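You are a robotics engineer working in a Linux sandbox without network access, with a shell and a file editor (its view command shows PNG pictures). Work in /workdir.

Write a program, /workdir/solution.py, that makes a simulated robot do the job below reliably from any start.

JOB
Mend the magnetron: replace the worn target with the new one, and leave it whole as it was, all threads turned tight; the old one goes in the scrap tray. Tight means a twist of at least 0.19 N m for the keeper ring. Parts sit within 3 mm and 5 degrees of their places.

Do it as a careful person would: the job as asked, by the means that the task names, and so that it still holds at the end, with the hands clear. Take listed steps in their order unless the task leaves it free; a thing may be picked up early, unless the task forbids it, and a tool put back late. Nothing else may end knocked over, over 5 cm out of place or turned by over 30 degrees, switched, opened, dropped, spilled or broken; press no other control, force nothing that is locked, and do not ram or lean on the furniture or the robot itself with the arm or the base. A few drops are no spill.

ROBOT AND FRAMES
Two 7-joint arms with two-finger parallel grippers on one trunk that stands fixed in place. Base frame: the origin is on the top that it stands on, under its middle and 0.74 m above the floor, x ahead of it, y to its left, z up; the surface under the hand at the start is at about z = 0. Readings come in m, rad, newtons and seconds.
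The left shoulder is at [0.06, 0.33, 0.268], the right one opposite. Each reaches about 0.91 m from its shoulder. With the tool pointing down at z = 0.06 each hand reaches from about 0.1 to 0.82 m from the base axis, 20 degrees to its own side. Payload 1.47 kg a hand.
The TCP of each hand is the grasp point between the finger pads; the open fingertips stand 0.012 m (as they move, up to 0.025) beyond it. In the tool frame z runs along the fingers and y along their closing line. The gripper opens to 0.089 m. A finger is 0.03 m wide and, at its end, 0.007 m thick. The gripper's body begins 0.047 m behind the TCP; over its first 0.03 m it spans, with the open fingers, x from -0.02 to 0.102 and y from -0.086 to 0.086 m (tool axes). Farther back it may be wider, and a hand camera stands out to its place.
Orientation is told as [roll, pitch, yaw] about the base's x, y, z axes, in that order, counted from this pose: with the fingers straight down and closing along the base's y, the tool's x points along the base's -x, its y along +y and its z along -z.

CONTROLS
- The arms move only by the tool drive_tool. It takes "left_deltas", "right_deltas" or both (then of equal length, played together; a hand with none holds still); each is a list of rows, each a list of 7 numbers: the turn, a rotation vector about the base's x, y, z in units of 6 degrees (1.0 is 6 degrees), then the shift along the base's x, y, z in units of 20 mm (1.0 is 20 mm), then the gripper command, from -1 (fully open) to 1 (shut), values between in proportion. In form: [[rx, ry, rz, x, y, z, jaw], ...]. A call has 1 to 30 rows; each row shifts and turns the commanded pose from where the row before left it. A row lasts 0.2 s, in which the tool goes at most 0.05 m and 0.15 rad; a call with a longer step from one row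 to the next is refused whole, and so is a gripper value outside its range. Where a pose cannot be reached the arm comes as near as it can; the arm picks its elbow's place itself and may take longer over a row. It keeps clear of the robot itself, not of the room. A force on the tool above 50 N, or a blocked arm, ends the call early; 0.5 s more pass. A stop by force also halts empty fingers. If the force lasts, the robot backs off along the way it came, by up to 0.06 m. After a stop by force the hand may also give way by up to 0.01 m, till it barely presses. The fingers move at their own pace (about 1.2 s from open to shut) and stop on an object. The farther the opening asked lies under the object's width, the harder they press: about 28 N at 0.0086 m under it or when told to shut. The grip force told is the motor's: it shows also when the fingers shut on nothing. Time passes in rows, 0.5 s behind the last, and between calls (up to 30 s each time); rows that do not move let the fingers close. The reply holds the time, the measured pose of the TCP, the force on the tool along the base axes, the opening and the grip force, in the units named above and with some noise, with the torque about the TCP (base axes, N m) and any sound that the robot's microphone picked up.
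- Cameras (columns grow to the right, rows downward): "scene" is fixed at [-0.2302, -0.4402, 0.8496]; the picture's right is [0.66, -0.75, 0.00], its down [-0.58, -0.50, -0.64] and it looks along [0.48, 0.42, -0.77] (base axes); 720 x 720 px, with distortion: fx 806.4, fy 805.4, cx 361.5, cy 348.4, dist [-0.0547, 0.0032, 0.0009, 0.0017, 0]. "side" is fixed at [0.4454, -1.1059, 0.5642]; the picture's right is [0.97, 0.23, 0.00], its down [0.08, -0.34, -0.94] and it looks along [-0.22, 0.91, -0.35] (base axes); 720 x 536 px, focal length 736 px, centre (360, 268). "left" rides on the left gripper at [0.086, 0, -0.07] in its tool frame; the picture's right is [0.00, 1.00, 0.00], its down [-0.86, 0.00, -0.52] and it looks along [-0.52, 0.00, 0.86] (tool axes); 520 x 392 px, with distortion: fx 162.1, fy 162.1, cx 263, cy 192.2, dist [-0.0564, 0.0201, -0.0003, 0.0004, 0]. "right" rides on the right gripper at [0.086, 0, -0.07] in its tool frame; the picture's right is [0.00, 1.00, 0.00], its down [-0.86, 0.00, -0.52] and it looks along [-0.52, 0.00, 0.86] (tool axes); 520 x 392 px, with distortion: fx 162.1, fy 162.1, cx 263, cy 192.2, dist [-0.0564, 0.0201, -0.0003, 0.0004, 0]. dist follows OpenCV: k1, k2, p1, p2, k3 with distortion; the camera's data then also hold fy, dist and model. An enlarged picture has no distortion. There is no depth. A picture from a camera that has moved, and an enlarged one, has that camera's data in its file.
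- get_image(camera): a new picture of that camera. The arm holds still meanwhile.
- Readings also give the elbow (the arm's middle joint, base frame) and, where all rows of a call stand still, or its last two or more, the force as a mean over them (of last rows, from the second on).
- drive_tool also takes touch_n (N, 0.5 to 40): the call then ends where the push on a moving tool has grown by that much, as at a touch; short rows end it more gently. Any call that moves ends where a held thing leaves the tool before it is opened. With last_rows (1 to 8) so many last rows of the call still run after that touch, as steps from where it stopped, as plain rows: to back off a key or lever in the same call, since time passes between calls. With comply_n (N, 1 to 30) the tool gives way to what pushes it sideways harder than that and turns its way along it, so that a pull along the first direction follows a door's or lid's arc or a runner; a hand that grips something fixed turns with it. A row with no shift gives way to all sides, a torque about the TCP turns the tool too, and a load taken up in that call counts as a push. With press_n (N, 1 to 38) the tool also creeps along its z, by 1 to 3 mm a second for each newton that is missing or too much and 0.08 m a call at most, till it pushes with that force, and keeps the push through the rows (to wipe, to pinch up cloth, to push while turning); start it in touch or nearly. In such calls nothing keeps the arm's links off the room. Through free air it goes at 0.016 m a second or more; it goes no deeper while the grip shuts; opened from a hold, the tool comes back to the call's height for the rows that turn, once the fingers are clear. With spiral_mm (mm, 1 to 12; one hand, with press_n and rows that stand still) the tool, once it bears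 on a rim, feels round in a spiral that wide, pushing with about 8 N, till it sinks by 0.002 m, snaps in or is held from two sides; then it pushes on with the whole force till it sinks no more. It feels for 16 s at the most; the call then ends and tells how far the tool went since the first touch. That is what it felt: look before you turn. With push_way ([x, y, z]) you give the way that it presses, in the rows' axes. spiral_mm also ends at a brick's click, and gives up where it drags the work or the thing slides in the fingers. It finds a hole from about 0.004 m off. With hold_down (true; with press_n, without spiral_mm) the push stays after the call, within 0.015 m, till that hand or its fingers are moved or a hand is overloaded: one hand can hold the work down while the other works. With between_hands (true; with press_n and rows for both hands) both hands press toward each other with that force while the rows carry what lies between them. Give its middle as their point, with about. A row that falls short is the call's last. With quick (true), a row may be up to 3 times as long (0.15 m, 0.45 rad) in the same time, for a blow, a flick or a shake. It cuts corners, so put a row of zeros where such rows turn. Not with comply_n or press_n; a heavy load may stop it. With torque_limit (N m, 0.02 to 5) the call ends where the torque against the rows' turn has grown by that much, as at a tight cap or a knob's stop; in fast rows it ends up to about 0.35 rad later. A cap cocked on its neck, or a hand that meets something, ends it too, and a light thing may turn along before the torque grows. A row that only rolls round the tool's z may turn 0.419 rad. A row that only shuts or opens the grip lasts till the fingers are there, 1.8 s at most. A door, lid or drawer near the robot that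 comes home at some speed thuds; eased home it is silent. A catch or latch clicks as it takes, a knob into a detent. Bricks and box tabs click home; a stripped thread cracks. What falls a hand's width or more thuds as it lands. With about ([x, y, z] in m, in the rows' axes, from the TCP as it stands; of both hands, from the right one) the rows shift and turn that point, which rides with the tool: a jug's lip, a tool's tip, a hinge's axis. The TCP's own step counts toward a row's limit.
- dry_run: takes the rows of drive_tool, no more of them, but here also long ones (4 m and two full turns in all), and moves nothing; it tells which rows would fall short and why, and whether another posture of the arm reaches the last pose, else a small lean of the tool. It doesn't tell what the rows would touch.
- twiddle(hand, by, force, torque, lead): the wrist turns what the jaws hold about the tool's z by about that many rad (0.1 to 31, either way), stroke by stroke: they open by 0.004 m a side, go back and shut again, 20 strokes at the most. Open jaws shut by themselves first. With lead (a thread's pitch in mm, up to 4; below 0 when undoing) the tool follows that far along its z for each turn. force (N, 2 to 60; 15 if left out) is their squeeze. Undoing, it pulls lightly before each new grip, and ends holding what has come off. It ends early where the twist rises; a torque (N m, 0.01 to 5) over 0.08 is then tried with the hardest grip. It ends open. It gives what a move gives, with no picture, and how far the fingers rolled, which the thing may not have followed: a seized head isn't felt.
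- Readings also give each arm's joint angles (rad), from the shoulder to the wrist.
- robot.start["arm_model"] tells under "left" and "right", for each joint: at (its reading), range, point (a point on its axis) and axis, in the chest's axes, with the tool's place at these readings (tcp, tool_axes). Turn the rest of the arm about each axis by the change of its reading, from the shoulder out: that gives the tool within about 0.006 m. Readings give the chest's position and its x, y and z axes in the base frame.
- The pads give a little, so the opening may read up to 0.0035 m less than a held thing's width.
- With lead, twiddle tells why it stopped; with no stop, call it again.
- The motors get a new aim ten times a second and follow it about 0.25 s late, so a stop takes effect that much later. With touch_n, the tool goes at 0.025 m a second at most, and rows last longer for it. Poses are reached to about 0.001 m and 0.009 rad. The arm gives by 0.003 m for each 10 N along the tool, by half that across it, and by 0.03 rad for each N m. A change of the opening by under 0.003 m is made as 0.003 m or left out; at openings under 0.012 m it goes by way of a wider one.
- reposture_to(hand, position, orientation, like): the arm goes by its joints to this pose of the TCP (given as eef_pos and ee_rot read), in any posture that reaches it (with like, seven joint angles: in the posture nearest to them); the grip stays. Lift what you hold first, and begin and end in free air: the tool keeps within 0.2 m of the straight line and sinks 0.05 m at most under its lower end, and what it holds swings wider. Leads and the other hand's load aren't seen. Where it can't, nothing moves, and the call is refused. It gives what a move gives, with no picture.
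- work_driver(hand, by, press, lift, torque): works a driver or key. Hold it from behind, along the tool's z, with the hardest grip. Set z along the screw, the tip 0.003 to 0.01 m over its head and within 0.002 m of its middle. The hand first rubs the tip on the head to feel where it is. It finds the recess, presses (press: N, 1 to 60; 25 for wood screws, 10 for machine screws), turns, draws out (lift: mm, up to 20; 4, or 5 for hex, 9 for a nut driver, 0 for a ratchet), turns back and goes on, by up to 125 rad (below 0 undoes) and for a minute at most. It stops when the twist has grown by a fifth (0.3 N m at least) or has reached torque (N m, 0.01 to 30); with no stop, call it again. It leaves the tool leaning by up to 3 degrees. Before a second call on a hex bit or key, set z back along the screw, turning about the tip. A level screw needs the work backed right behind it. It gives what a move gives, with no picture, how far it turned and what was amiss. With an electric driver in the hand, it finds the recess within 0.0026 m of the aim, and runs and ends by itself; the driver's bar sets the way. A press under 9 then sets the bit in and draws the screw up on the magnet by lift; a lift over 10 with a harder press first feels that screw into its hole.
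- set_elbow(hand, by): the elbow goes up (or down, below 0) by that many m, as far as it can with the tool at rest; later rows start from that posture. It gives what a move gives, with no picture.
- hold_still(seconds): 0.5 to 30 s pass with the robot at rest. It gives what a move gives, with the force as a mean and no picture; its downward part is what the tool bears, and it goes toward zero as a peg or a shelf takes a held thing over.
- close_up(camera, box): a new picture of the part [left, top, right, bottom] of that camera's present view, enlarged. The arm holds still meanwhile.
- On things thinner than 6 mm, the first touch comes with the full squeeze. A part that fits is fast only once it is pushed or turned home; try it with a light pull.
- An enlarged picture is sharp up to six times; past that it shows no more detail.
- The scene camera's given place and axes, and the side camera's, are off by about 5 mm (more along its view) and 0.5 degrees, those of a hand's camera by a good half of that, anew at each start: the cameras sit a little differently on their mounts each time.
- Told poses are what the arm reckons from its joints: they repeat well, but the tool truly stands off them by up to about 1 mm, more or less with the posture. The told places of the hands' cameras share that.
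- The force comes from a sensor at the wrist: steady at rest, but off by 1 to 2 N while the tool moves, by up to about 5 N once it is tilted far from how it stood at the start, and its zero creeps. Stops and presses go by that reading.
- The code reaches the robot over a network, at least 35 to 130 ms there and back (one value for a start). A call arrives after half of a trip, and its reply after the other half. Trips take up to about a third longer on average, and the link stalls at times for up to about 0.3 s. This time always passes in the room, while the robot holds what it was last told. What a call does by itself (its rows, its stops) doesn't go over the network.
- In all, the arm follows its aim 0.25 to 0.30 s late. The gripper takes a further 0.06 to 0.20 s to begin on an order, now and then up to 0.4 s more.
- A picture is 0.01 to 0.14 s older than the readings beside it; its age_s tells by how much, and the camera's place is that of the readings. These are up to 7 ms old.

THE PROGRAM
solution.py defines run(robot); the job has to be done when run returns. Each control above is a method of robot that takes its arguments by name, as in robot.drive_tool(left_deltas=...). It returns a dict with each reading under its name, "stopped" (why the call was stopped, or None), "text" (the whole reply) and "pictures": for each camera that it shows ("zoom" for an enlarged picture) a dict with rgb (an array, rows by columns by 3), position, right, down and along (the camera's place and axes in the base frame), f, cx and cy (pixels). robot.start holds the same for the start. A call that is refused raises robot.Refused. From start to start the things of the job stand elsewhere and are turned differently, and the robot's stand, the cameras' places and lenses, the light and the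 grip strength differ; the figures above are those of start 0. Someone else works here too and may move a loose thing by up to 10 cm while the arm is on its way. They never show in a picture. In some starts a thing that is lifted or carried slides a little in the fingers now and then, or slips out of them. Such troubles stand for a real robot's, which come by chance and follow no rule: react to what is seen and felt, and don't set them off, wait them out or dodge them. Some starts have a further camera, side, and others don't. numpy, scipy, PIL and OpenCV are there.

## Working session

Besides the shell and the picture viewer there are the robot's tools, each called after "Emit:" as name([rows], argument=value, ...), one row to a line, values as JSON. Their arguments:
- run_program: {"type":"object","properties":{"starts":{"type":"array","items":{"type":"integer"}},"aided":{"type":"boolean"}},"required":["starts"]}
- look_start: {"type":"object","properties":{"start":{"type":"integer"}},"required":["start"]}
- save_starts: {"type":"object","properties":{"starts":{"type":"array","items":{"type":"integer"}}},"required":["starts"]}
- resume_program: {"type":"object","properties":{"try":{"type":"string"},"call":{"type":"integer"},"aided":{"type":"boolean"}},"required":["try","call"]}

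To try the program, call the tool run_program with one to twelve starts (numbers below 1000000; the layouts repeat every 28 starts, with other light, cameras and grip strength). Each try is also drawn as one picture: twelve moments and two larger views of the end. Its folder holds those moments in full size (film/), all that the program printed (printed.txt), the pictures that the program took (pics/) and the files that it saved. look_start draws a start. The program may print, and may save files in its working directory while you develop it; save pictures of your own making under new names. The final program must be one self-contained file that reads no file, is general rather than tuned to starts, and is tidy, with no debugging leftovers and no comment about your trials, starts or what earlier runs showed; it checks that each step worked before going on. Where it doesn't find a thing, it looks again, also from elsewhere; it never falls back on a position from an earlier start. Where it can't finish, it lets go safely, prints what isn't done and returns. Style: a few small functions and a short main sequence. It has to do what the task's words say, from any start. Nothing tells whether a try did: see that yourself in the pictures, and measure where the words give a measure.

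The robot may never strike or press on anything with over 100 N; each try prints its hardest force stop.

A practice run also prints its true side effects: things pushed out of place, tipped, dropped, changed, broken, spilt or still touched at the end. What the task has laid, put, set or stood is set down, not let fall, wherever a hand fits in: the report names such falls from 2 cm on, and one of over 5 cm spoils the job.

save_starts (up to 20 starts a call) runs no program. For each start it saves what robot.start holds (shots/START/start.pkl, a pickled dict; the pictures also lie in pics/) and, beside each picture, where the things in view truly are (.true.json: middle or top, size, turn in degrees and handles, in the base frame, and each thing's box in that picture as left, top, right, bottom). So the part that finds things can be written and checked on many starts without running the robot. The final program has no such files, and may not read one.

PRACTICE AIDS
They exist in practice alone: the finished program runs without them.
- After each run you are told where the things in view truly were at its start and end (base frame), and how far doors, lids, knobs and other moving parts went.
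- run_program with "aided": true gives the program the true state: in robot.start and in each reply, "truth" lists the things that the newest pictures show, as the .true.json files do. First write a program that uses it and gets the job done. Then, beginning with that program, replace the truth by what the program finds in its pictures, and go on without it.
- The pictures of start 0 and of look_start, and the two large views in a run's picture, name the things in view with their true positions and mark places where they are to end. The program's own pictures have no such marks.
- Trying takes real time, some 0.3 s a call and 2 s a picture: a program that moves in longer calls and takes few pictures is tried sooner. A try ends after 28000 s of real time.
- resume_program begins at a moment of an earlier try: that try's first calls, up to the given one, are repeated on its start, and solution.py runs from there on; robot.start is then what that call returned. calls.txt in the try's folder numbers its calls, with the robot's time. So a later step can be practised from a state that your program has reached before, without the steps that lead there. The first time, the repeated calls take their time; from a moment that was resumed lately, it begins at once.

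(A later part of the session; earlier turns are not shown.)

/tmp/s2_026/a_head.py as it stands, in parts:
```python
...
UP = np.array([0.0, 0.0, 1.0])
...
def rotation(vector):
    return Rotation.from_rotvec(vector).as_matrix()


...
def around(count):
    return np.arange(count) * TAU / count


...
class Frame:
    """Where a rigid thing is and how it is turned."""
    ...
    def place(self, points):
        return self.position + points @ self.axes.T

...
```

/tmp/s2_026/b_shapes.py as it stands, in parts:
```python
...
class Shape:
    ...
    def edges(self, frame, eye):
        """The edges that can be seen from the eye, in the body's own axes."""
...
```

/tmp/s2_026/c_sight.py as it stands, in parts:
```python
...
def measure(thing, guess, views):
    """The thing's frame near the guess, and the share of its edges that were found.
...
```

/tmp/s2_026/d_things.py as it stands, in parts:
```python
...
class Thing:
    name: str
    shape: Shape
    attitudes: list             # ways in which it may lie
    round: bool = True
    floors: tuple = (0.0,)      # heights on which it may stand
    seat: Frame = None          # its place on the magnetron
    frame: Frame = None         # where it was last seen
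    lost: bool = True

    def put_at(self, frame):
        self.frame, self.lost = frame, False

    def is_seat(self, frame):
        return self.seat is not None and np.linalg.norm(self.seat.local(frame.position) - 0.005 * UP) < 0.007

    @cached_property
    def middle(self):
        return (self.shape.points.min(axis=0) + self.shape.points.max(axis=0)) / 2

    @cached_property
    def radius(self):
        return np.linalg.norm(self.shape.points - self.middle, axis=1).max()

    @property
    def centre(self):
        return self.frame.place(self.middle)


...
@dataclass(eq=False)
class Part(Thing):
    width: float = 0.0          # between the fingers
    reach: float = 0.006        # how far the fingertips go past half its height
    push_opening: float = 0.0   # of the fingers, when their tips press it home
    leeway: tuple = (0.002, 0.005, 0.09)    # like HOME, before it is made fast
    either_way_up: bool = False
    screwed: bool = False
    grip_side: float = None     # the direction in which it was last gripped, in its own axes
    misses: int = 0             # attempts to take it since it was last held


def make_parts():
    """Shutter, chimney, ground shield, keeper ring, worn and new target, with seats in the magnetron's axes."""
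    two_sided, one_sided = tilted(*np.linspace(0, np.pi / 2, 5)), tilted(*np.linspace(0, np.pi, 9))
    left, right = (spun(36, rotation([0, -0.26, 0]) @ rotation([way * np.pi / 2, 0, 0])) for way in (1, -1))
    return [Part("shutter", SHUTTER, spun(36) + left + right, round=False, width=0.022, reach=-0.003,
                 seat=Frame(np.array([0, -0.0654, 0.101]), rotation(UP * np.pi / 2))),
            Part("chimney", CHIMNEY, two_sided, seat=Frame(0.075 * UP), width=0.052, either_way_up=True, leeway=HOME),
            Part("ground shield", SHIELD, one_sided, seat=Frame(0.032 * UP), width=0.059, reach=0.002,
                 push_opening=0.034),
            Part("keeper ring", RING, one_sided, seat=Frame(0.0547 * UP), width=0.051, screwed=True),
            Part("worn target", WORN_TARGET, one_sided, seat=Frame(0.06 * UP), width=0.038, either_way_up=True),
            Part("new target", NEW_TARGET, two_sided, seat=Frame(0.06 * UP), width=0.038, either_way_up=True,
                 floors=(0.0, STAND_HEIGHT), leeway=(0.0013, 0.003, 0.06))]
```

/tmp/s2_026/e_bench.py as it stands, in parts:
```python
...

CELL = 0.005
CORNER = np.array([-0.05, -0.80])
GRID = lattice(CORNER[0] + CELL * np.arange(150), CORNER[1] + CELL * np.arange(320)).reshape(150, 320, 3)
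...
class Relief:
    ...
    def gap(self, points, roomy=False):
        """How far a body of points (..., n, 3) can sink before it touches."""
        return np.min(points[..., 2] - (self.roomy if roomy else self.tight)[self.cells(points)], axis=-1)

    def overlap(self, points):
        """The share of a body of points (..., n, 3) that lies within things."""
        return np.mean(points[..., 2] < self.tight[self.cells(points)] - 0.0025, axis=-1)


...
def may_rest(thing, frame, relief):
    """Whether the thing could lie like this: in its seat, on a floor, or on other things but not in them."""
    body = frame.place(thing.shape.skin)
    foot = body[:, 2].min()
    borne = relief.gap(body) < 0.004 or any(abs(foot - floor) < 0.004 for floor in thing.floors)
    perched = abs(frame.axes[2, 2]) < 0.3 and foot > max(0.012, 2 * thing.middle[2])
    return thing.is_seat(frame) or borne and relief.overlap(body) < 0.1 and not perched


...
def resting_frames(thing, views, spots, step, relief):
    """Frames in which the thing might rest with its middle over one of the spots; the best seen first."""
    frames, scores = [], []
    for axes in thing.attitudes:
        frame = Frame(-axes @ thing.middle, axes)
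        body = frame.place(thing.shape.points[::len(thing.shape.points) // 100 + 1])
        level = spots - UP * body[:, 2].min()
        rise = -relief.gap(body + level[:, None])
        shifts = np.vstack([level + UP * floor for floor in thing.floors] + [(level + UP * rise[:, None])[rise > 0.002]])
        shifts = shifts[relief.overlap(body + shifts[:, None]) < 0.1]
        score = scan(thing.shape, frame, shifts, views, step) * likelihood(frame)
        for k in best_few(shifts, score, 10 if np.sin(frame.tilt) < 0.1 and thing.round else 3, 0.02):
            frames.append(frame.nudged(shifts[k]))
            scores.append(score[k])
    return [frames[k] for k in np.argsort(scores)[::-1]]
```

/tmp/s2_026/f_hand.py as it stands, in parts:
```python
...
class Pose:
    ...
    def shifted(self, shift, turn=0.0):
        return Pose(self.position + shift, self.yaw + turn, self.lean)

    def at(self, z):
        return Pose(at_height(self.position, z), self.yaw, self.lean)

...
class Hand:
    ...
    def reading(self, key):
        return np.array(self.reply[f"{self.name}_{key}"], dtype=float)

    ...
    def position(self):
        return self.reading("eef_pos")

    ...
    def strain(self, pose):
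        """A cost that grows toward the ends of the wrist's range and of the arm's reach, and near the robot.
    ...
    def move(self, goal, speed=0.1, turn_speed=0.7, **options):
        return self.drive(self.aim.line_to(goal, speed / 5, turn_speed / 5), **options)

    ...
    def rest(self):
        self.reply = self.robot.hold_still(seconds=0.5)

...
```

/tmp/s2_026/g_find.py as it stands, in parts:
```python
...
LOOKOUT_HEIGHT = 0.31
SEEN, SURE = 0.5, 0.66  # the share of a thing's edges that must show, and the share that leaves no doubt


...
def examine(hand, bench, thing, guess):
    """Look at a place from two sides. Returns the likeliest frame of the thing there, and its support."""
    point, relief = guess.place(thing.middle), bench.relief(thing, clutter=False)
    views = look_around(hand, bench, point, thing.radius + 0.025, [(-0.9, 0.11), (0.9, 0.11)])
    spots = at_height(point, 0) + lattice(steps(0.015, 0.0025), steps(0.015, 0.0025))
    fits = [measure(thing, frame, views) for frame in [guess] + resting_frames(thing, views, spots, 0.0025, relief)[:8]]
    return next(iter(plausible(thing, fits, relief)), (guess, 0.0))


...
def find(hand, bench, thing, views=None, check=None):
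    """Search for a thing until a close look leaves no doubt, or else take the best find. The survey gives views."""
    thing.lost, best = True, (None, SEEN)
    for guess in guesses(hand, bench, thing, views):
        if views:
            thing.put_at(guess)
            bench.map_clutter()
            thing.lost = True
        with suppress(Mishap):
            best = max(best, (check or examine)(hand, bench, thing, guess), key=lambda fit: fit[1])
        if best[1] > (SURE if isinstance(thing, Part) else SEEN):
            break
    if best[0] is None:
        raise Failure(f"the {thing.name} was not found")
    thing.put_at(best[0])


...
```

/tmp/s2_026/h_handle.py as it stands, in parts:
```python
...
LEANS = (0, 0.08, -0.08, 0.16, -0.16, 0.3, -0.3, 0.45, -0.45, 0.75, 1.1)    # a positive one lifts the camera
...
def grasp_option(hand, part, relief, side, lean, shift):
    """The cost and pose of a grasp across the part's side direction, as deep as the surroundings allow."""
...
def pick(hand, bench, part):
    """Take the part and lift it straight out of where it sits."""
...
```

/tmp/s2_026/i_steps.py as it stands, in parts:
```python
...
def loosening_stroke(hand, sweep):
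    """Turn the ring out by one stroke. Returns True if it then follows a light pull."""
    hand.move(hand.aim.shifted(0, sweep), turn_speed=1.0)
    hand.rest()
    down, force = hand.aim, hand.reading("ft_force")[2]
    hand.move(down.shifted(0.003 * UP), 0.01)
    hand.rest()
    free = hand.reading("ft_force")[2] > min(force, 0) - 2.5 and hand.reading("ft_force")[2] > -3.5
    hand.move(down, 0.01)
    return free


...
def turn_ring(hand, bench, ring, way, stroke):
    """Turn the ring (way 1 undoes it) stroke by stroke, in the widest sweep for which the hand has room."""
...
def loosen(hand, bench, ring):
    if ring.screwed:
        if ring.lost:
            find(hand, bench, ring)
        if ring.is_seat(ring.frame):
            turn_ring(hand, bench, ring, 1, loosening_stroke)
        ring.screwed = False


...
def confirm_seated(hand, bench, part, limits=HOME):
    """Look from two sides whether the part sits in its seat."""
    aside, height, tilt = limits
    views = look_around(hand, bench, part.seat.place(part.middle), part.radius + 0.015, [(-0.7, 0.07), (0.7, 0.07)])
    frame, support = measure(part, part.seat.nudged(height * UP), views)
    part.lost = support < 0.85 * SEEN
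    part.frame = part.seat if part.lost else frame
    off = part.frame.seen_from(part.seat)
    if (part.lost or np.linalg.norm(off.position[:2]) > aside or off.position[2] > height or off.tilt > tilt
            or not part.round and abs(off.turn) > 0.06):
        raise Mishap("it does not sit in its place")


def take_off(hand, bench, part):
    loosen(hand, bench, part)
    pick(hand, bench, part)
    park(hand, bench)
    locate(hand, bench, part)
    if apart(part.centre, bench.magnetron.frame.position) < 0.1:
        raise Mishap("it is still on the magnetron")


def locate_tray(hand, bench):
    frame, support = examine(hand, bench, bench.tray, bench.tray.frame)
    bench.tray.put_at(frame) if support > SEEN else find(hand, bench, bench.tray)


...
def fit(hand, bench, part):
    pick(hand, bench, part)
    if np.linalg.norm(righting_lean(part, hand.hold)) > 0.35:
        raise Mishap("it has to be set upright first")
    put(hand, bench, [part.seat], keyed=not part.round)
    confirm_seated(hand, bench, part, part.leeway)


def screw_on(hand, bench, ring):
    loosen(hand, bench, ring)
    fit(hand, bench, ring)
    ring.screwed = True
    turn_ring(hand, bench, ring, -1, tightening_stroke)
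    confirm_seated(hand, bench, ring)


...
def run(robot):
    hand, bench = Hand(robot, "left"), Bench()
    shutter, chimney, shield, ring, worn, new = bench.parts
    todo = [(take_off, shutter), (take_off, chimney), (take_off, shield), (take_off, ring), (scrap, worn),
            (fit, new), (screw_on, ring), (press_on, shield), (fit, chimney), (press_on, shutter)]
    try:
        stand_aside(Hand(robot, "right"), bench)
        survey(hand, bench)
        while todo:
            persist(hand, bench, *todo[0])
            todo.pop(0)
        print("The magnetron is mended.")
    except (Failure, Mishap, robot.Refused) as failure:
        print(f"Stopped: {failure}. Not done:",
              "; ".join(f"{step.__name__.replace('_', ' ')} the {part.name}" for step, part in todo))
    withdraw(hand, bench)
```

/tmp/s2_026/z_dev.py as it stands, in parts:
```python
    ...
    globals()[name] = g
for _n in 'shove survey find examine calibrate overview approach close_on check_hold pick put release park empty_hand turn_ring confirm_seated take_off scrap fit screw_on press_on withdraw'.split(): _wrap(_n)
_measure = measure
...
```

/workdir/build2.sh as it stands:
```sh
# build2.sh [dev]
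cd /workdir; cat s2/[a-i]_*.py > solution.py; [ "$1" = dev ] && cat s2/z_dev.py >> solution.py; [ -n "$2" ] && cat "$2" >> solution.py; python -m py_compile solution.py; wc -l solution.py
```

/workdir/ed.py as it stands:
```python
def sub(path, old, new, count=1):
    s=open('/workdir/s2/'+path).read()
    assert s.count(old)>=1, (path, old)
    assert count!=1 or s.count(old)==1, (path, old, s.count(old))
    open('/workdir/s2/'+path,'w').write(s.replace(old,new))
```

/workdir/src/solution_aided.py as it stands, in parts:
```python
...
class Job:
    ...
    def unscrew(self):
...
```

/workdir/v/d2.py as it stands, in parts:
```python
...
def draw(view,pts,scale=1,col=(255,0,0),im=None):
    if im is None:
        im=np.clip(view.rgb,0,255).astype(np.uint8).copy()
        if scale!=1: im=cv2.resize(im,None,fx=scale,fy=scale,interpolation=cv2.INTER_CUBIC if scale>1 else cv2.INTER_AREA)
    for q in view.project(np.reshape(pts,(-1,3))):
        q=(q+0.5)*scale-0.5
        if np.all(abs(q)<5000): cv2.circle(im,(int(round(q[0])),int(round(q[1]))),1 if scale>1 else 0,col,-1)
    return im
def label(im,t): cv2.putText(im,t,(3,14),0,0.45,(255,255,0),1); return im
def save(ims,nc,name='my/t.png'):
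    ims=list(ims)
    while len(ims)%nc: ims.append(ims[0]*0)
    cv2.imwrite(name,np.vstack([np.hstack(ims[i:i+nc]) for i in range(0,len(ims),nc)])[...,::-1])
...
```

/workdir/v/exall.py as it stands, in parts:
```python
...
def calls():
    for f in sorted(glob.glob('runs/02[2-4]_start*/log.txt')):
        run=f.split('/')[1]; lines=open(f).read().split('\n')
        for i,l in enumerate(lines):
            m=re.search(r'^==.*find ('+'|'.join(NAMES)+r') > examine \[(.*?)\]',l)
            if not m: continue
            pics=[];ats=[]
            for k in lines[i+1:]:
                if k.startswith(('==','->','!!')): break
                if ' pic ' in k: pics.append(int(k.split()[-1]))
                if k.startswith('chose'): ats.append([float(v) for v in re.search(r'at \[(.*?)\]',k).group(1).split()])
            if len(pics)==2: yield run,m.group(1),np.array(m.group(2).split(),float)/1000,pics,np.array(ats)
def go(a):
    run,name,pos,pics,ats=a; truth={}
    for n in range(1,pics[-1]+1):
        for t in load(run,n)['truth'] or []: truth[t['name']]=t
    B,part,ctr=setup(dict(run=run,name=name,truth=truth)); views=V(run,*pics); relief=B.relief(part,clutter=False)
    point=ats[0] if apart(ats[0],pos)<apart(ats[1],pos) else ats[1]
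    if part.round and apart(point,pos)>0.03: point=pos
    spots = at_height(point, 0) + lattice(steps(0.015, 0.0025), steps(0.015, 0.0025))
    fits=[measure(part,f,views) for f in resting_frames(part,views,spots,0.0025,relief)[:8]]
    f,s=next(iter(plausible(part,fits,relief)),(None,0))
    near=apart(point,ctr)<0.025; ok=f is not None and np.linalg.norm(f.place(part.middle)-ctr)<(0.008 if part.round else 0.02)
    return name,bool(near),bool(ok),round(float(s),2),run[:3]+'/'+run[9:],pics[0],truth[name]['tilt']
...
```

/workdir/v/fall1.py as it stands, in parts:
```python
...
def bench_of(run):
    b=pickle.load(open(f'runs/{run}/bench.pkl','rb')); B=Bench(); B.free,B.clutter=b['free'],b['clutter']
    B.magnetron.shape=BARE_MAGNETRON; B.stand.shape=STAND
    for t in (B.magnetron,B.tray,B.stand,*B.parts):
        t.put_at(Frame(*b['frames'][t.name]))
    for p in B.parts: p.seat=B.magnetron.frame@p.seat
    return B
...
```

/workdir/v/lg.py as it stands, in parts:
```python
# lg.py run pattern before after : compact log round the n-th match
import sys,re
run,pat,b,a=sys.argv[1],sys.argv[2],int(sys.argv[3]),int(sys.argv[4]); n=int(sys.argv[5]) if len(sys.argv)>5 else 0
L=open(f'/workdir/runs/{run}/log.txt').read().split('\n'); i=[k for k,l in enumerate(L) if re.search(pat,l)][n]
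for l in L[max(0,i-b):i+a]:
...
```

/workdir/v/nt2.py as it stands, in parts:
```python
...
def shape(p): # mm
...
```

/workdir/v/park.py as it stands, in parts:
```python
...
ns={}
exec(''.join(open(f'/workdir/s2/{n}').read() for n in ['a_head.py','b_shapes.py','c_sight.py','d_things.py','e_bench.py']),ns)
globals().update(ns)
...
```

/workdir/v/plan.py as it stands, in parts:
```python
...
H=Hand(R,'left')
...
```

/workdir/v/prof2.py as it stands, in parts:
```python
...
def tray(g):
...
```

```bash
cd /workdir && python v/lg.py 026_start112 '!! take_off' 14 60 | grep -v "^#.*pic\|^chose\|set_e" | grep -v "measure.*s=0\.[012]" | cut -c1-170; grep -n "^-> examine\|> examine" runs/026_start112/log.txt | sed 's/==.*> examine/ex/; s/mount.*//' | paste - - | cut -c1-150 | head -30
```

```text
#72 121.0 drive 2 p=[0.2082 -0.0191 0.1435] y=1.922 F=[0.3 -0.1 0.3] Tz=0.01 w=0.0627 g=0.1
#73 122.0 drive 2 p=[0.2101 -0.0192 0.1435] y=1.922 F=[0.1 0.0 0.3] Tz=0.0 w=0.0627 g=0.1
#74 123.0 drive 2 p=[0.2092 -0.0199 0.1438] y=1.922 F=[0.1 -0.1 0.2] Tz=-0.01 w=0.0627 g=0.0
#75 125.9 drive 11 p=[0.2096 -0.0197 0.1029] y=1.922 F=[0.1 -0.2 0.4] Tz=0.01 w=0.0627 g=0.1 touch_n=4
#76 127.5 drive 2 p=[0.2095 -0.0197 0.1028] y=1.922 F=[0.2 -0.1 0.7] Tz=0.02 w=0.052 g=27.0
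#77 129.2 drive 5 p=[0.2098 -0.0195 0.1228] y=1.922 F=[0.1 0.1 -0.7] Tz=0.0 w=0.052 g=27.1
== check_hold
measure chimney: [209.8 -19.2 94.9] tilt 0.1 turn 0.0 s=0.78 d=(0.2 -0.1 0.1) | true [0.21 -0.02 0.107] z[0.095 0.119] yaw -90.0 tilt 0
== park
== put
#80 131.3 drive 12 p=[0.1773 -0.0978 0.1524] y=1.922 F=[0.2 -0.1 0.3] Tz=0.0 w=0.0221 g=1.6  STOP6 the held thing left the tool
!! put Mishap it slipped out of the fingers
!! park Mishap it slipped out of the fingers
!! take_off Mishap it slipped out of the fingers
== empty_hand
#81 132.4 hold_  p=[0.1776 -0.0978 0.1524] y=1.922 F=[0.1 0.0 0.4] Tz=0.01 w=0.0 g=14.6 seconds=0.5
#82 133.5 hold_  p=[0.1776 -0.0978 0.1524] y=1.922 F=[0.1 0.0 0.4] Tz=0.0 w=0.0 g=14.3 seconds=0.5
#83 135.3 drive 2 p=[0.1776 -0.0978 0.1523] y=1.922 F=[0.0 0.0 0.5] Tz=0.0 w=0.0632 g=0.0
#84 136.8 drive 4 p=[0.1772 -0.0981 0.1828] y=1.922 F=[0.0 -0.2 0.2] Tz=-0.01 w=0.0632 g=0.0
== take_off chimney
== pick
== approach
== find chimney
#86 140.3 drive 10 p=[0.1774 -0.0976 0.2104] y=3.04 F=[0.0 -0.1 0.2] Tz=0.0 w=0.0888 g=0.0
#89 143.4 drive 11 p=[0.1776 -0.0978 0.2095] y=1.842 F=[0.0 -0.2 0.5] Tz=0.0 w=0.0888 g=0.0
#92 146.6 drive 11 p=[0.1779 -0.0978 0.2102] y=0.639 F=[0.1 -0.1 0.3] Tz=0.0 w=0.0888 g=0.0
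cands 1661 [108.4 -174.4 9.5] tilt 22.5 turn 160.0; [110.0 -165.0 32.5] tilt 0.0 turn 0.0; [127.0 -156.5 9.5] tilt 22.5 turn 40.0;
cands 1500 [100.4 -164.2 9.5] tilt 22.5 turn 80.0; [225.0 -200.0 0.0] tilt 0.0 turn 0.0; [215.0 -35.0 81.5] tilt 0.0 turn 0.0;
== examine [99.1 -170.7 8.9] tilt 25.5 turn 119.5
#95 171.2 drive 9 p=[0.0836 -0.134 0.1297] y=0.759 F=[0.2 -0.4 0.3] Tz=-0.01 w=0.0888 g=0.1
#98 175.1 drive 15 p=[0.1246 -0.134 0.1295] y=2.557 F=[0.0 -0.5 0.4] Tz=-0.01 w=0.0888 g=0.0
measure chimney: [94.9 -168.7 0.8] tilt 25.5 turn 118.8 s=0.37 d=(-4.2 2.0 -8.1) | true [0.105 -0.166 0.017] z[-0.001 0.035] yaw -25.0 tilt 169
measure chimney: [100.0 -164.9 3.5] tilt 15.8 turn 80.3 s=0.50 d=(0.6 0.3 -6.0) | true [0.105 -0.166 0.017] z[-0.001 0.035] yaw -25.0 tilt 169
measure chimney: [99.6 -160.0 4.8] tilt 22.5 turn 40.0 s=0.35 d=(-1.3 0.0 -4.7) | true [0.105 -0.166 0.017] z[-0.001 0.035] yaw -25.0 tilt 169
measure chimney: [98.7 -169.1 5.6] tilt 22.5 turn 120.0 s=0.33 d=(-1.2 1.7 -3.9) | true [0.105 -0.166 0.017] z[-0.001 0.035] yaw -25.0 tilt 169
measure chimney: [115.6 -158.9 3.7] tilt 22.5 turn -40.0 s=0.32 d=(1.2 1.0 -5.8) | true [0.105 -0.166 0.017] z[-0.001 0.035] yaw -25.0 tilt 169
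measure chimney: [103.4 -170.9 5.6] tilt 18.9 turn 159.4 s=0.30 d=(-1.4 2.0 -3.9) | true [0.105 -0.166 0.017] z[-0.001 0.035] yaw -25.0 tilt 169
-> examine [115.6 -158.9 3.7] tilt 22.5 turn -40.0 s=0.32 mount [ 2.1  0.3  0.7  0.8  3.2 -2.9]
== examine [209.9 -19.6 75.0] tilt 0.0 turn 0.0
#101 180.6 drive 10 p=[0.2099 -0.0191 0.1969] y=2.878 F=[0.2 -0.6 0.3] Tz=-0.01 w=0.0888 g=0.0
#104 184.5 drive 15 p=[0.2103 -0.0194 0.197] y=1.077 F=[0.1 -0.4 0.4] Tz=-0.02 w=0.0888 g=0.1
-> examine [211.6 -26.1 73.4] tilt 0.0 turn 0.0 s=0.22 mount [ 2.1  0.3  0.7  0.8  3.2 -2.9]
== examine [212.9 -28.7 72.9] tilt 3.3 turn 0.0
#107 188.7 drive 3 p=[0.2133 -0.0288 0.1948] y=1.079 F=[0.1 -0.1 0.2] Tz=-0.01 w=0.0888 g=0.0
#110 192.6 drive 15 p=[0.2134 -0.0288 0.1948] y=2.875 F=[0.1 -0.3 0.3] Tz=0.0 w=0.0888 g=0.1
40:ex [215.0 180.0 0.0] tilt 0.0 turn 0.0	58:-> examine [216.6 178.8 1.1] tilt 2.6 turn 0.1 s=0.70 
61:ex [70.0 -160.0 0.0] tilt 0.0 turn 0.0	73:-> examine [66.4 -161.3 0.2] tilt 0.0 turn 0.0 s=0.75 
155:ex [99.1 -170.7 8.9] tilt 25.5 turn 119.5	171:-> examine [115.6 -158.9 3.7] tilt 22.5 turn -40.0 s=0.32 
172:ex [209.9 -19.6 75.0] tilt 0.0 turn 0.0	188:-> examine [211.6 -26.1 73.4] tilt 0.0 turn 0.0 s=0.22 
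189:ex [212.9 -28.7 72.9] tilt 3.3 turn 0.0	205:-> examine [215.7 -33.1 77.1] tilt 22.5 turn -160.0 s=0.22 
206:ex [117.5 -166.3 40.6] tilt 67.6 turn -129.4	222:-> examine [115.2 -160.8 6.9] tilt 22.5 turn -40.0 s=0.33 
223:ex [222.7 -201.4 -2.7] tilt 9.2 turn -0.6	239:-> examine [218.9 -211.2 7.2] tilt 21.1 turn -39.2 s=0.19 
240:ex [131.8 -161.1 13.8] tilt 45.7 turn -68.2	256:-> examine [109.3 -171.7 11.9] tilt 19.3 turn -159.9 s=0.33 
257:ex [81.4 -23.0 -1.6] tilt 7.5 turn 0.0	273:-> examine [63.8 -24.2 20.1] tilt 67.5 turn 180.0 s=0.24 
290:ex [115.0 -160.0 8.2] tilt 0.0 turn 0.0	307:-> examine [110.0 -165.5 7.1] tilt 0.0 turn 0.0 s=0.30 
308:ex [110.0 -165.0 32.5] tilt 0.0 turn 0.0	324:-> examine [115.8 -159.8 4.4] tilt 22.5 turn -40.0 s=0.31 
325:ex [120.0 -140.0 0.0] tilt 0.0 turn 0.0	342:-> examine [111.8 -166.3 25.4] tilt 67.5 turn -163.6 s=0.19 
344:ex [101.0 -167.3 9.5] tilt 22.5 turn 120.0	360:-> examine [116.7 -164.3 7.3] tilt 22.5 turn -80.0 s=0.31 
361:ex [245.0 211.4 18.0] tilt 45.0 turn 180.0	379:-> examine [247.9 213.0 28.3] tilt 90.0 turn 180.0 s=0.27 
380:ex [185.0 211.4 18.0] tilt 45.0 turn 180.0	398:-> examine [185.6 207.4 22.2] tilt 45.0 turn 180.0 s=0.15 
415:ex [109.0 -171.1 18.0] tilt 45.0 turn 135.0	431:-> examine [115.9 -159.7 4.2] tilt 22.5 turn -40.0 s=0.32 
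432:ex [139.6 -154.2 9.5] tilt 22.5 turn -80.0	448:-> examine [107.0 -167.6 17.2] tilt 67.5 turn 65.5 s=0.31 
449:ex [451.9 599.3 23.8] tilt 67.5 turn 163.6	456:ex [101.0 -167.3 9.5] tilt 22.5 turn 120.0
474:-> examine [114.7 -169.2 7.2] tilt 22.5 turn -120.0 s=0.28 	475:ex [215.0 -25.0 82.0] tilt 0.0 turn 0.0
492:-> examine [220.4 -30.2 74.1] tilt 22.5 turn -120.0 s=0.24 	493:ex [185.0 201.4 18.0] tilt 45.0 turn 180.0
511:-> examine [192.4 235.3 25.6] tilt 90.0 turn 0.0 s=0.20 	530:ex [105.4 -164.2 9.5] tilt 22.5 turn 80.0
547:-> examine [99.5 -164.8 12.0] tilt 45.0 turn 67.5 s=0.30 	548:ex [110.0 -156.2 23.8] tilt 67.5 turn 180.0
564:-> examine [114.8 -160.4 7.6] tilt 22.5 turn -40.0 s=0.34 	565:ex [110.0 -165.0 32.5] tilt 0.0 turn 0.0
582:-> examine [115.8 -159.8 4.4] tilt 22.5 turn -40.0 s=0.33 	584:ex [100.4 -164.2 9.5] tilt 22.5 turn 80.0
600:-> examine [116.0 -164.2 6.7] tilt 22.5 turn -80.0 s=0.29 	601:ex [225.0 -205.0 0.0] tilt 0.0 turn 0.0
619:-> examine [217.9 -209.0 4.0] tilt 22.5 turn 0.0 s=0.18 	620:ex [255.0 -78.8 23.8] tilt 67.5 turn 0.0
636:-> examine [259.9 -89.3 24.5] tilt 45.0 turn 90.0 s=0.17 	
```

```bash
cd /workdir && python v/lg.py 026_start117 '!! put' 16 8; echo; python v/lg.py 026_start124 '!! confirm' 24 2; echo; python v/lg.py 026_start125 '!! close_on' 16 4
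```

```text
measure chimney: [277.4 7.3 32.6] tilt 0.1 turn -0.0 s=0.84 d=(-0.2 0.0 -0.1) | true [0.278 0.007 0.045] z[0.033 0.057] yaw -100.0 tilt 0
== put
#482 711.3 drive 13 p=[0.2598 0.229 0.1469] y=2.451 F=[0.1 -0.2 -0.5] Tz=0.02 w=0.0516 g=26.9
#483 712.3 set_e  p=[0.2599 0.2293 0.1465] y=2.454 F=[0.1 0.1 -0.8] Tz=0.01 w=0.0516 g=27.4
chose cost 0.00 strain 0.00 of 36 at [0.2604 0.23   0.1036] yaw 2.45 lean [ 0. -0. -0.]
== check_hold
#484 pic 63
measure chimney: [259.4 229.4 118.4] tilt 0.1 turn 0.5 s=0.81 d=(0.2 0.1 0.6) | true [0.26 0.229 0.131] z[0.119 0.143] yaw -99.0 tilt 0
#485 713.3 drive 1 p=[0.26 0.2292 0.1467] y=2.454 F=[0.1 0.1 -0.7] Tz=0.01 w=0.0516 g=27.5
#486 714.3 drive 2 p=[0.2599 0.2292 0.1466] y=2.454 F=[0.0 0.1 -0.9] Tz=0.01 w=0.0516 g=26.9
#487 715.2 drive 2 p=[0.2595 0.2305 0.1476] y=2.454 F=[0.1 0.1 -0.7] Tz=0.0 w=0.0516 g=27.0
#488 716.2 drive 2 p=[0.2606 0.2301 0.1472] y=2.454 F=[0.1 -0.1 -0.7] Tz=0.01 w=0.0516 g=26.8
#489 717.2 drive 2 p=[0.26 0.2292 0.147] y=2.454 F=[0.0 0.1 -0.6] Tz=0.0 w=0.0516 g=27.4
#490 722.1 drive 24 p=[0.2605 0.2297 0.1083] y=2.454 F=[0.1 0.0 0.4] Tz=0.01 w=0.0508 g=26.8 touch_n=4 STOP22 touch
#491 727.1 drive 2 p=[0.26 0.2306 0.1084] y=2.456 F=[-0.1 -0.2 0.2] Tz=0.0 w=0.0508 g=26.1 press_n=8 spiral_mm=3 push_way=[0 0 -1] the left tool went since the first touch: [-0.0005 0.0011 -
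#492 729.6 drive 10 p=[0.2606 0.2299 0.1472] y=2.456 F=[0.1 0.0 -0.9] Tz=0.02 w=0.0508 g=26.4
!! put Mishap it does not go down
!! fit Mishap it does not go down
== empty_hand
#493 730.7 hold_  p=[0.2607 0.2299 0.1473] y=2.456 F=[0.1 0.2 -0.9] Tz=0.0 w=0.0508 g=26.4 seconds=0.5
#494 731.7 hold_  p=[0.2607 0.2299 0.1473] y=2.456 F=[0.0 0.1 -1.0] Tz=0.0 w=0.0508 g=26.8 seconds=0.5
== park
== put
#496 734.5 drive 10 p=[0.2452 0.0903 0.1104] y=2.456 F=[0.2 0.3 -0.7] Tz=0.01 w=0.0508 g=27.0

#265 413.8 drive 11 p=[0.26 0.1296 0.0985] y=1.922 F=[-0.1 0.1 -0.3] Tz=0.01 w=0.0374 g=27.2
#266 414.8 set_e  p=[0.2598 0.1294 0.0989] y=1.922 F=[-0.2 0.1 -0.3] Tz=0.01 w=0.0374 g=27.0
chose cost 0.00 strain 0.01 of 29 at [0.2601 0.1301 0.0862] yaw 1.92 lean [ 0. -0.  0.]
== check_hold
#267 pic 38
measure new target: [258.9 129.9 78.0] tilt 0.3 turn 0.1 s=0.78 d=(-0.2 0.3 -0.2) | true [0.26 0.129 0.081] z[0.078 0.085] yaw -119.0 tilt 0
#268 415.9 drive 1 p=[0.2598 0.1295 0.0988] y=1.922 F=[-0.2 0.2 -0.1] Tz=0.01 w=0.0374 g=27.0
#269 416.9 drive 2 p=[0.261 0.1294 0.0988] y=1.922 F=[-0.5 0.2 -0.3] Tz=0.0 w=0.0374 g=26.9
#270 418.0 drive 2 p=[0.2605 0.1302 0.0989] y=1.922 F=[-0.5 0.0 -0.3] Tz=0.0 w=0.0374 g=27.4
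#271 419.0 drive 2 p=[0.2598 0.1298 0.0984] y=1.922 F=[-0.7 0.3 -0.3] Tz=0.01 w=0.0374 g=27.5
#272 420.1 drive 2 p=[0.2611 0.1295 0.0992] y=1.922 F=[-0.4 0.2 -0.6] Tz=0.0 w=0.0374 g=26.8
#273 422.6 drive 9 p=[0.2609 0.1294 0.0858] y=1.922 F=[-0.7 0.3 0.4] Tz=0.0 w=0.0374 g=26.9 touch_n=4 STOP9 touch
== release [259.4 130.2 60.0] tilt 0.0 turn 0.0
#274 423.9 drive 2 p=[0.2609 0.1294 0.0858] y=1.922 F=[-0.3 0.2 -0.2] Tz=0.0 w=0.0497 g=0.0
#275 425.3 drive 4 p=[0.2608 0.1294 0.1157] y=1.922 F=[-0.2 0.1 -0.2] Tz=0.0 w=0.0497 g=0.0
== confirm_seated
#277 427.5 drive 4 p=[0.2594 0.13 0.1334] y=1.653 F=[-0.1 0.4 0.1] Tz=-0.01 w=0.0889 g=0.0
chose cost 0.00 strain 0.01 of 143 at [0.2594 0.1302 0.1334] yaw 1.66 lean [0. 0. 0.]
#278 pic 39
#280 430.8 drive 12 p=[0.2596 0.1296 0.1484] y=3.056 F=[-0.6 -0.1 -0.1] Tz=0.0 w=0.0889 g=0.0
#281 431.9 set_e  p=[0.2595 0.1298 0.1482] y=3.054 F=[-0.4 0.1 -0.4] Tz=0.01 w=0.0889 g=0.1
chose cost 0.09 strain 0.01 of 143 at [0.2594 0.1302 0.1334] yaw 3.06 lean [0. 0. 0.]
#282 pic 40
measure new target: [260.6 129.4 60.8] tilt 0.0 turn 0.0 s=0.74 d=(1.2 -0.7 -2.2) | true [0.262 0.129 0.064] z[0.06 0.068] yaw -118.0 tilt 2
!! confirm_seated Mishap it does not sit in its place
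!! fit Mishap it does not sit in its place

chose cost 0.09 strain 0.01 of 143 at [0.26   0.1301 0.1334] yaw 3.06 lean [0. 0. 0.]
#278 pic 40
measure new target: [259.7 129.7 60.6] tilt 0.4 turn -0.2 s=0.69 d=(-0.3 -0.4 -2.4) | true [0.26 0.13 0.063] z[0.06 0.066] yaw -74.0 tilt 0
== empty_hand
== screw_on keeper ring
== fit
== pick
== approach
#280 435.3 drive 11 p=[0.1902 -0.0153 0.0953] y=2.438 F=[-0.6 0.4 -0.5] Tz=-0.01 w=0.0614 g=0.0
chose cost 0.00 strain 0.01 of 1684 at [ 0.1901 -0.0152  0.0242] yaw 2.44 lean [ 0. -0. -0.] [4.014 0.    0.   ]
#281 pic 41
measure keeper ring: [190.0 -15.1 -0.2] tilt 0.1 turn -0.2 s=0.92 d=(-0.1 0.1 -0.3) | true [0.19 -0.015 0.008] z[0.0 0.015] yaw -69.0 tilt 0
== close_on
#282 436.4 drive 1 p=[0.1901 -0.0152 0.0951] y=2.44 F=[-0.7 0.6 -0.4] Tz=0.0 w=0.0614 g=0.0
#283 440.5 drive 18 p=[0.19 -0.0154 0.0356] y=2.44 F=[-0.6 0.6 0.5] Tz=0.01 w=0.0614 g=0.2 touch_n=4 STOP17 touch
#284 442.0 drive 4 p=[0.1898 -0.0147 0.0657] y=2.44 F=[-0.6 0.2 -0.5] Tz=0.0 w=0.0614 g=0.0
!! close_on Mishap the fingers did not get round it
!! pick Mishap the fingers did not get round it
!! fit Mishap the fingers did not get round it
!! screw_on Mishap the fingers did not get round it
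```

```bash
cd /workdir && grep -n "pic" runs/026_start112/log.txt | sed -n 14,20p; cat > v/p4.py <<'E'
from plan import *
run='026_start112'; B=bench_of(run); sh,part=B.parts[:2]; sh.put_at(Frame(np.array([.2245,-.191,0]),rotation(UP*1.52))); part.lost=True
relief=B.relief(part,clutter=False); views=V(run,18,19)
f=Frame(np.array([.100,-.1649,.0035]),rotation(UP*1.4)@rotation([0.27,0,0]))
for k in range(4):
    f,s=measure(part,f,views); body=f.place(part.shape.skin); print(fm(f),np.round(1000*f.place(part.middle),1),round(s,2),'overlap',relief.overlap(body).round(2),'gap',relief.gap(body).round(4))
ims=[label(draw(v,f.place(part.shape.edges(f,v.camera.position)[0])),'') for v in views]
save(ims,2)
part.put_at(f); relief=B.relief(part)
opts=[]
for g in product(around(36),LEANS,(0,0.006,-0.006,0.011,-0.011)):
    cost,pose=grasp_option(H,part,relief,*g)
    if np.isfinite(cost): opts.append((cost+H.strain(pose),pose,g))
opts.sort(key=lambda o:o[0]); print('  grasps',len(opts),[(round(o[0],2),np.round(o[2],3).tolist(),np.round(o[1].lean,2).tolist()) for o in opts[:3]])
E
python v/p4.py
```

```text
80:   #48 pic 12
82:== take_off shutter > pick > close_on
90:== take_off shutter > pick > check_hold
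91:   #56 pic 13
98:   #59 pic 14
107:   #66 pic 15
111:== take_off chimney > pick
[ 100.3 -165.2    2.9] ax [ 0.26 -0.05  0.96] [ 103.5 -165.7   14.6] 0.64 overlap 0.16 gap -0.0239
[ 100.3 -165.1    3. ] ax [ 0.26 -0.05  0.96] [ 103.5 -165.7   14.7] 0.64 overlap 0.16 gap -0.0238
[ 100.3 -165.1    3. ] ax [ 0.26 -0.05  0.96] [ 103.5 -165.7   14.7] 0.64 overlap 0.16 gap -0.0238
[ 100.3 -165.1    3. ] ax [ 0.26 -0.05  0.96] [ 103.5 -165.7   14.7] 0.64 overlap 0.16 gap -0.0238
  grasps 908 [(np.float64(0.52), [3.142, 0.0, 0.0], [-0.0, 0.0, -0.0]), (np.float64(0.53), [0.0, 0.0, 0.0], [0.0, 0.0, -0.0]), (np.float64(0.56), [2.967, 0.0, 0.0], [-0.05, 0.0, -0.0])]
```

View /workdir/my/t.png

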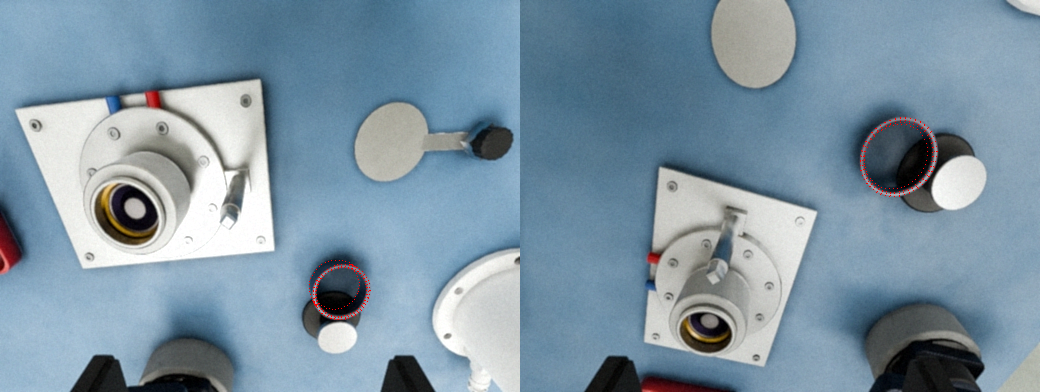

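```bash
cd /workdir && sed -n 140,170p runs/026_start112/log.txt | grep "pic\|^==" | cut -c1-100; python - <<'E'
import re,glob,collections
# pull tests: force before, after, measured rise
import numpy as np
rows=[]
for f in sorted(glob.glob('/workdir/runs/02[26]_start*/log.txt')):
    L=[l for l in open(f)]
    P=lambda l:(float(re.search(r'p=\[\S+ \S+ (\S+)\]',l).group(1)),float(re.search(r'F=\[\S+ \S+ (\S+)\]',l).group(1)))
    out=[]
    for i,l in enumerate(L[:-2]):
        if ' hold_ ' in l and ' drive 2 ' in L[i+1] and ' hold_ ' in L[i+2] and ' drive 2 ' in L[i+3]:
            (z0,f0),(z1,f1)=P(l),P(L[i+2]); out.append(f'{f0:.0f}>{f1:.0f}/{1000*(z1-z0):.1f}')
    print(f[14:26],len(out),*out[-4:])
E
```

```text
== take_off chimney
== take_off chimney > pick
== take_off chimney > pick > approach
== take_off chimney > pick > approach > find chimney
   #87 pic 18
   #90 pic 19
   #93 pic 20
== take_off chimney > pick > approach > find chimney > examine [99.1 -170.7 8.9] tilt 25.5 turn 119.
   #96 pic 21
   #99 pic 22
022_start16/ 10 2>-4/0.0 0>-6/0.0 2>-4/0.0 0>-1/2.1
022_start19/ 10 0>-9/0.0 0>-9/0.2 -0>-9/0.0 0>-1/2.9
022_start2/l 10 1>-8/0.0 1>-9/0.0 1>-9/0.0 1>-1/2.5
022_start20/ 10 0>-9/0.0 0>-9/0.0 0>-6/0.0 -0>-1/3.0
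022_start21/ 10 0>-7/0.0 1>-7/0.0 1>-7/0.0 1>-0/2.5
022_start22/ 10 2>-7/0.0 3>-6/0.1 3>-5/0.1 2>-0/3.0
022_start24/ 10 0>-7/0.0 0>-7/0.0 1>-7/0.0 0>-1/2.4
022_start25/ 10 1>-8/0.0 0>-8/0.0 2>-9/0.0 0>-0/2.7
022_start26/ 10 3>-5/0.1 2>-6/0.0 3>-5/0.0 0>-0/1.7
022_start27/ 10 0>-7/0.0 0>-7/0.0 0>-7/0.0 0>-0/2.8
022_start4/l 10 0>-5/0.0 0>-7/0.1 3>-4/0.0 3>-1/2.3
022_start7/l 10 0>-7/0.0 1>-8/0.0 1>-8/0.0 -0>-1/2.6
026_start112 0
026_start113 10 -0>-8/0.0 2>-7/0.0 1>-8/0.0 3>-1/1.2
026_start115 10 4>-4/0.0 0>-7/0.0 0>-8/0.0 0>0/2.9
026_start117 10 0>-9/0.0 0>-9/0.1 0>-9/0.0 0>-1/2.0
026_start118 9 4>-6/0.0 3>-6/0.0 3>-6/0.0 6>-2/0.0
026_start120 10 0>-8/0.0 0>-5/0.0 0>-8/0.0 0>-1/2.9
026_start121 10 -0>-9/0.0 -0>-9/0.1 -0>-9/0.0 2>-1/1.9
026_start122 10 2>-5/0.0 2>-8/0.0 1>-9/0.0 0>-1/2.8
026_start123 10 -0>-7/0.0 -0>-5/0.0 4>-4/0.0 1>0/3.0
026_start124 10 -0>-9/0.0 0>-8/0.0 -0>-9/0.0 0>-1/2.7
026_start125 10 -1>-9/0.0 2>-6/0.0 -0>-9/0.1 -1>-1/2.1
026_start126 10 -0>-9/0.0 -0>-9/0.0 -0>-9/0.0 -0>-2/2.6
```

```bash
cd /workdir && python - <<'E'
import sys; sys.path.insert(0,'/workdir')
from ed import sub
sub('i_steps.py', '''    down, force = hand.aim, hand.reading("ft_force")[2]
    hand.move(down.shifted(0.003 * UP), 0.01)
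    hand.rest()
    free = hand.reading("ft_force")[2] > min(force, 0) - 2.5 and hand.reading("ft_force")[2] > -3.5
    hand.move(down, 0.01)
    return free
''', '''    down, height = hand.aim, hand.position[2]
    hand.move(down.at(height + 0.003), 0.01)
    hand.rest()
    free = hand.position[2] > height + 0.0009
    hand.move(down, 0.01)
    return free
''')
sub('i_steps.py', '''    if ring.screwed:
        if ring.lost:
            find(hand, bench, ring)
        if ring.is_seat(ring.frame):
            turn_ring(hand, bench, ring, 1, loosening_stroke)
        ring.screwed = False
''', '''    """If the ring is on the cathode, turn it until it is free."""
    if ring.lost:
        find(hand, bench, ring)
    if ring.is_seat(ring.frame):
        turn_ring(hand, bench, ring, 1, loosening_stroke)
''')
sub('i_steps.py', '''    loosen(hand, bench, part)
    pick(hand, bench, part)
    park''', '''    pick(hand, bench, part)
    park''')
sub('i_steps.py', '''def locate_tray(''', '''def unscrew(hand, bench, ring):
    loosen(hand, bench, ring)
    take_off(hand, bench, ring)


def locate_tray(''')
sub('i_steps.py', '''    ring.screwed = True
''', '')
sub('i_steps.py', '''    confirm_seated(hand, bench, ring)
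''', '''    confirm_seated(hand, bench, ring, (0.002, 0.002, 0.04))
''')
sub('i_steps.py', '(take_off, ring)', '(unscrew, ring)')
sub('d_things.py', '''    screwed: bool = False
''', '')
sub('d_things.py', ', width=0.051, screwed=True)', ', width=0.051)')
sub('g_find.py', '''[:8]]
    return next(''', '''[:8]]
    fits += [measure(thing, frame, views) for frame, _ in sorted(fits, key=lambda fit: -fit[1])[:3]]
    return next(''')
sub('e_bench.py', 'relief.overlap(body) < 0.1 and', 'relief.overlap(body) < OVERLAP and')
sub('e_bench.py', 'relief.overlap(body + shifts[:, None]) < 0.1]', 'relief.overlap(body + shifts[:, None]) < OVERLAP]')
sub('e_bench.py', '''CELL = 0.005
''', '''OVERLAP = 0.22          # the share of a thing that may seem to lie in others, since they overhang and give way
CELL = 0.005
''')
sub('z_dev.py', 'confirm_seated take_off', 'confirm_seated unscrew take_off')
E
sed -i 's/^    f,s=next(iter(plausible/    fits+=[measure(part,f,views) for f,_ in sorted(fits,key=lambda x:-x[1])[:3]]\n&/; s/02\[2-4\]_start/02[2-6]_start/' v/exall.py; export OMP_NUM_THREADS=1 OPENBLAS_NUM_THREADS=1; python v/exall.py
```

```text
357
shutter TRUE [(0.31, 162), (0.33, 162), (0.33, 162), (0.33, 162), (0.35, 162), (0.35, 162), (0.44, 90), (0.51, 98)]
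   missed []
   false [(0.43, '024/46', 17), (0.44, '023/46', 19), (0.44, '023/46', 21), (0.45, '023/46', 17)]
chimney TRUE [(0.31, 19), (0.33, 19), (0.46, 169), (0.47, 169), (0.48, 169), (0.49, 169), (0.57, 18), (0.61, 169)]
   missed []
   false [(0.31, '026/112', 57), (0.33, '023/53', 43), (0.33, '024/33', 43), (0.34, '023/44', 64)]
ground shield TRUE [(0.71, 180), (0.75, 0), (0.76, 32), (0.79, 0), (0.8, 0), (0.8, 0), (0.8, 0), (0.8, 90)]
   missed [(0.23, '023/35', 21, 0)]
   false [(0.29, '024/50', 49), (0.32, '024/50', 68), (0.32, '024/50', 80), (0.34, '024/50', 66)]
keeper ring TRUE [(0.73, 0), (0.73, 180), (0.75, 0), (0.75, 0), (0.75, 0), (0.76, 0), (0.76, 0), (0.76, 0)]
   missed []
   false [(0.23, '023/32', 31), (0.24, '023/32', 29), (0.29, '023/35', 46), (0.79, '024/66', 57)]
worn target TRUE [(0.72, 180), (0.73, 162), (0.85, 0), (0.88, 0)]
   missed []
   false [(0.3, '023/32', 72), (0.32, '023/32', 70), (0.33, '023/32', 68), (0.64, '024/51', 46)]
new target TRUE [(0.64, 180), (0.68, 0), (0.68, 180)]
   missed []
   false [(0.44, '023/50', 48), (0.5, '024/53', 48), (0.51, '023/50', 45), (0.51, '024/53', 53)]
```

```bash
cd /workdir && python - <<'E'
import sys; sys.path.insert(0,'/workdir')
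from ed import sub
sub('g_find.py', '''SEEN, SURE = 0.5, 0.66  # the share of a thing's edges that must show, and the share that leaves no doubt
''', '''SEEN = 0.43             # the share of a thing's edges that must show
''')
sub('g_find.py', '''if best[1] > (SURE if isinstance(thing, Part) else SEEN):''', '''if best[1] > thing.sure:''')
sub('d_things.py', '''    frame: Frame = None         # where it was last seen
''', '''    sure: float = 0.55          # the share of its edges that leaves no doubt
    frame: Frame = None         # where it was last seen
''')
sub('d_things.py', '''class Part(Thing):
''', '''class Part(Thing):
    sure: float = 0.67
''')
sub('i_steps.py', 'support < 0.85 * SEEN', 'support < SEEN')
sub('i_steps.py', 'if support > SEEN else find(hand, bench, bench.tray)', 'if support > bench.tray.sure else find(hand, bench, bench.tray)')
E
sh build2.sh dev && cp -r s2 /tmp/s2_027
```

```text
1492 solution.py
```

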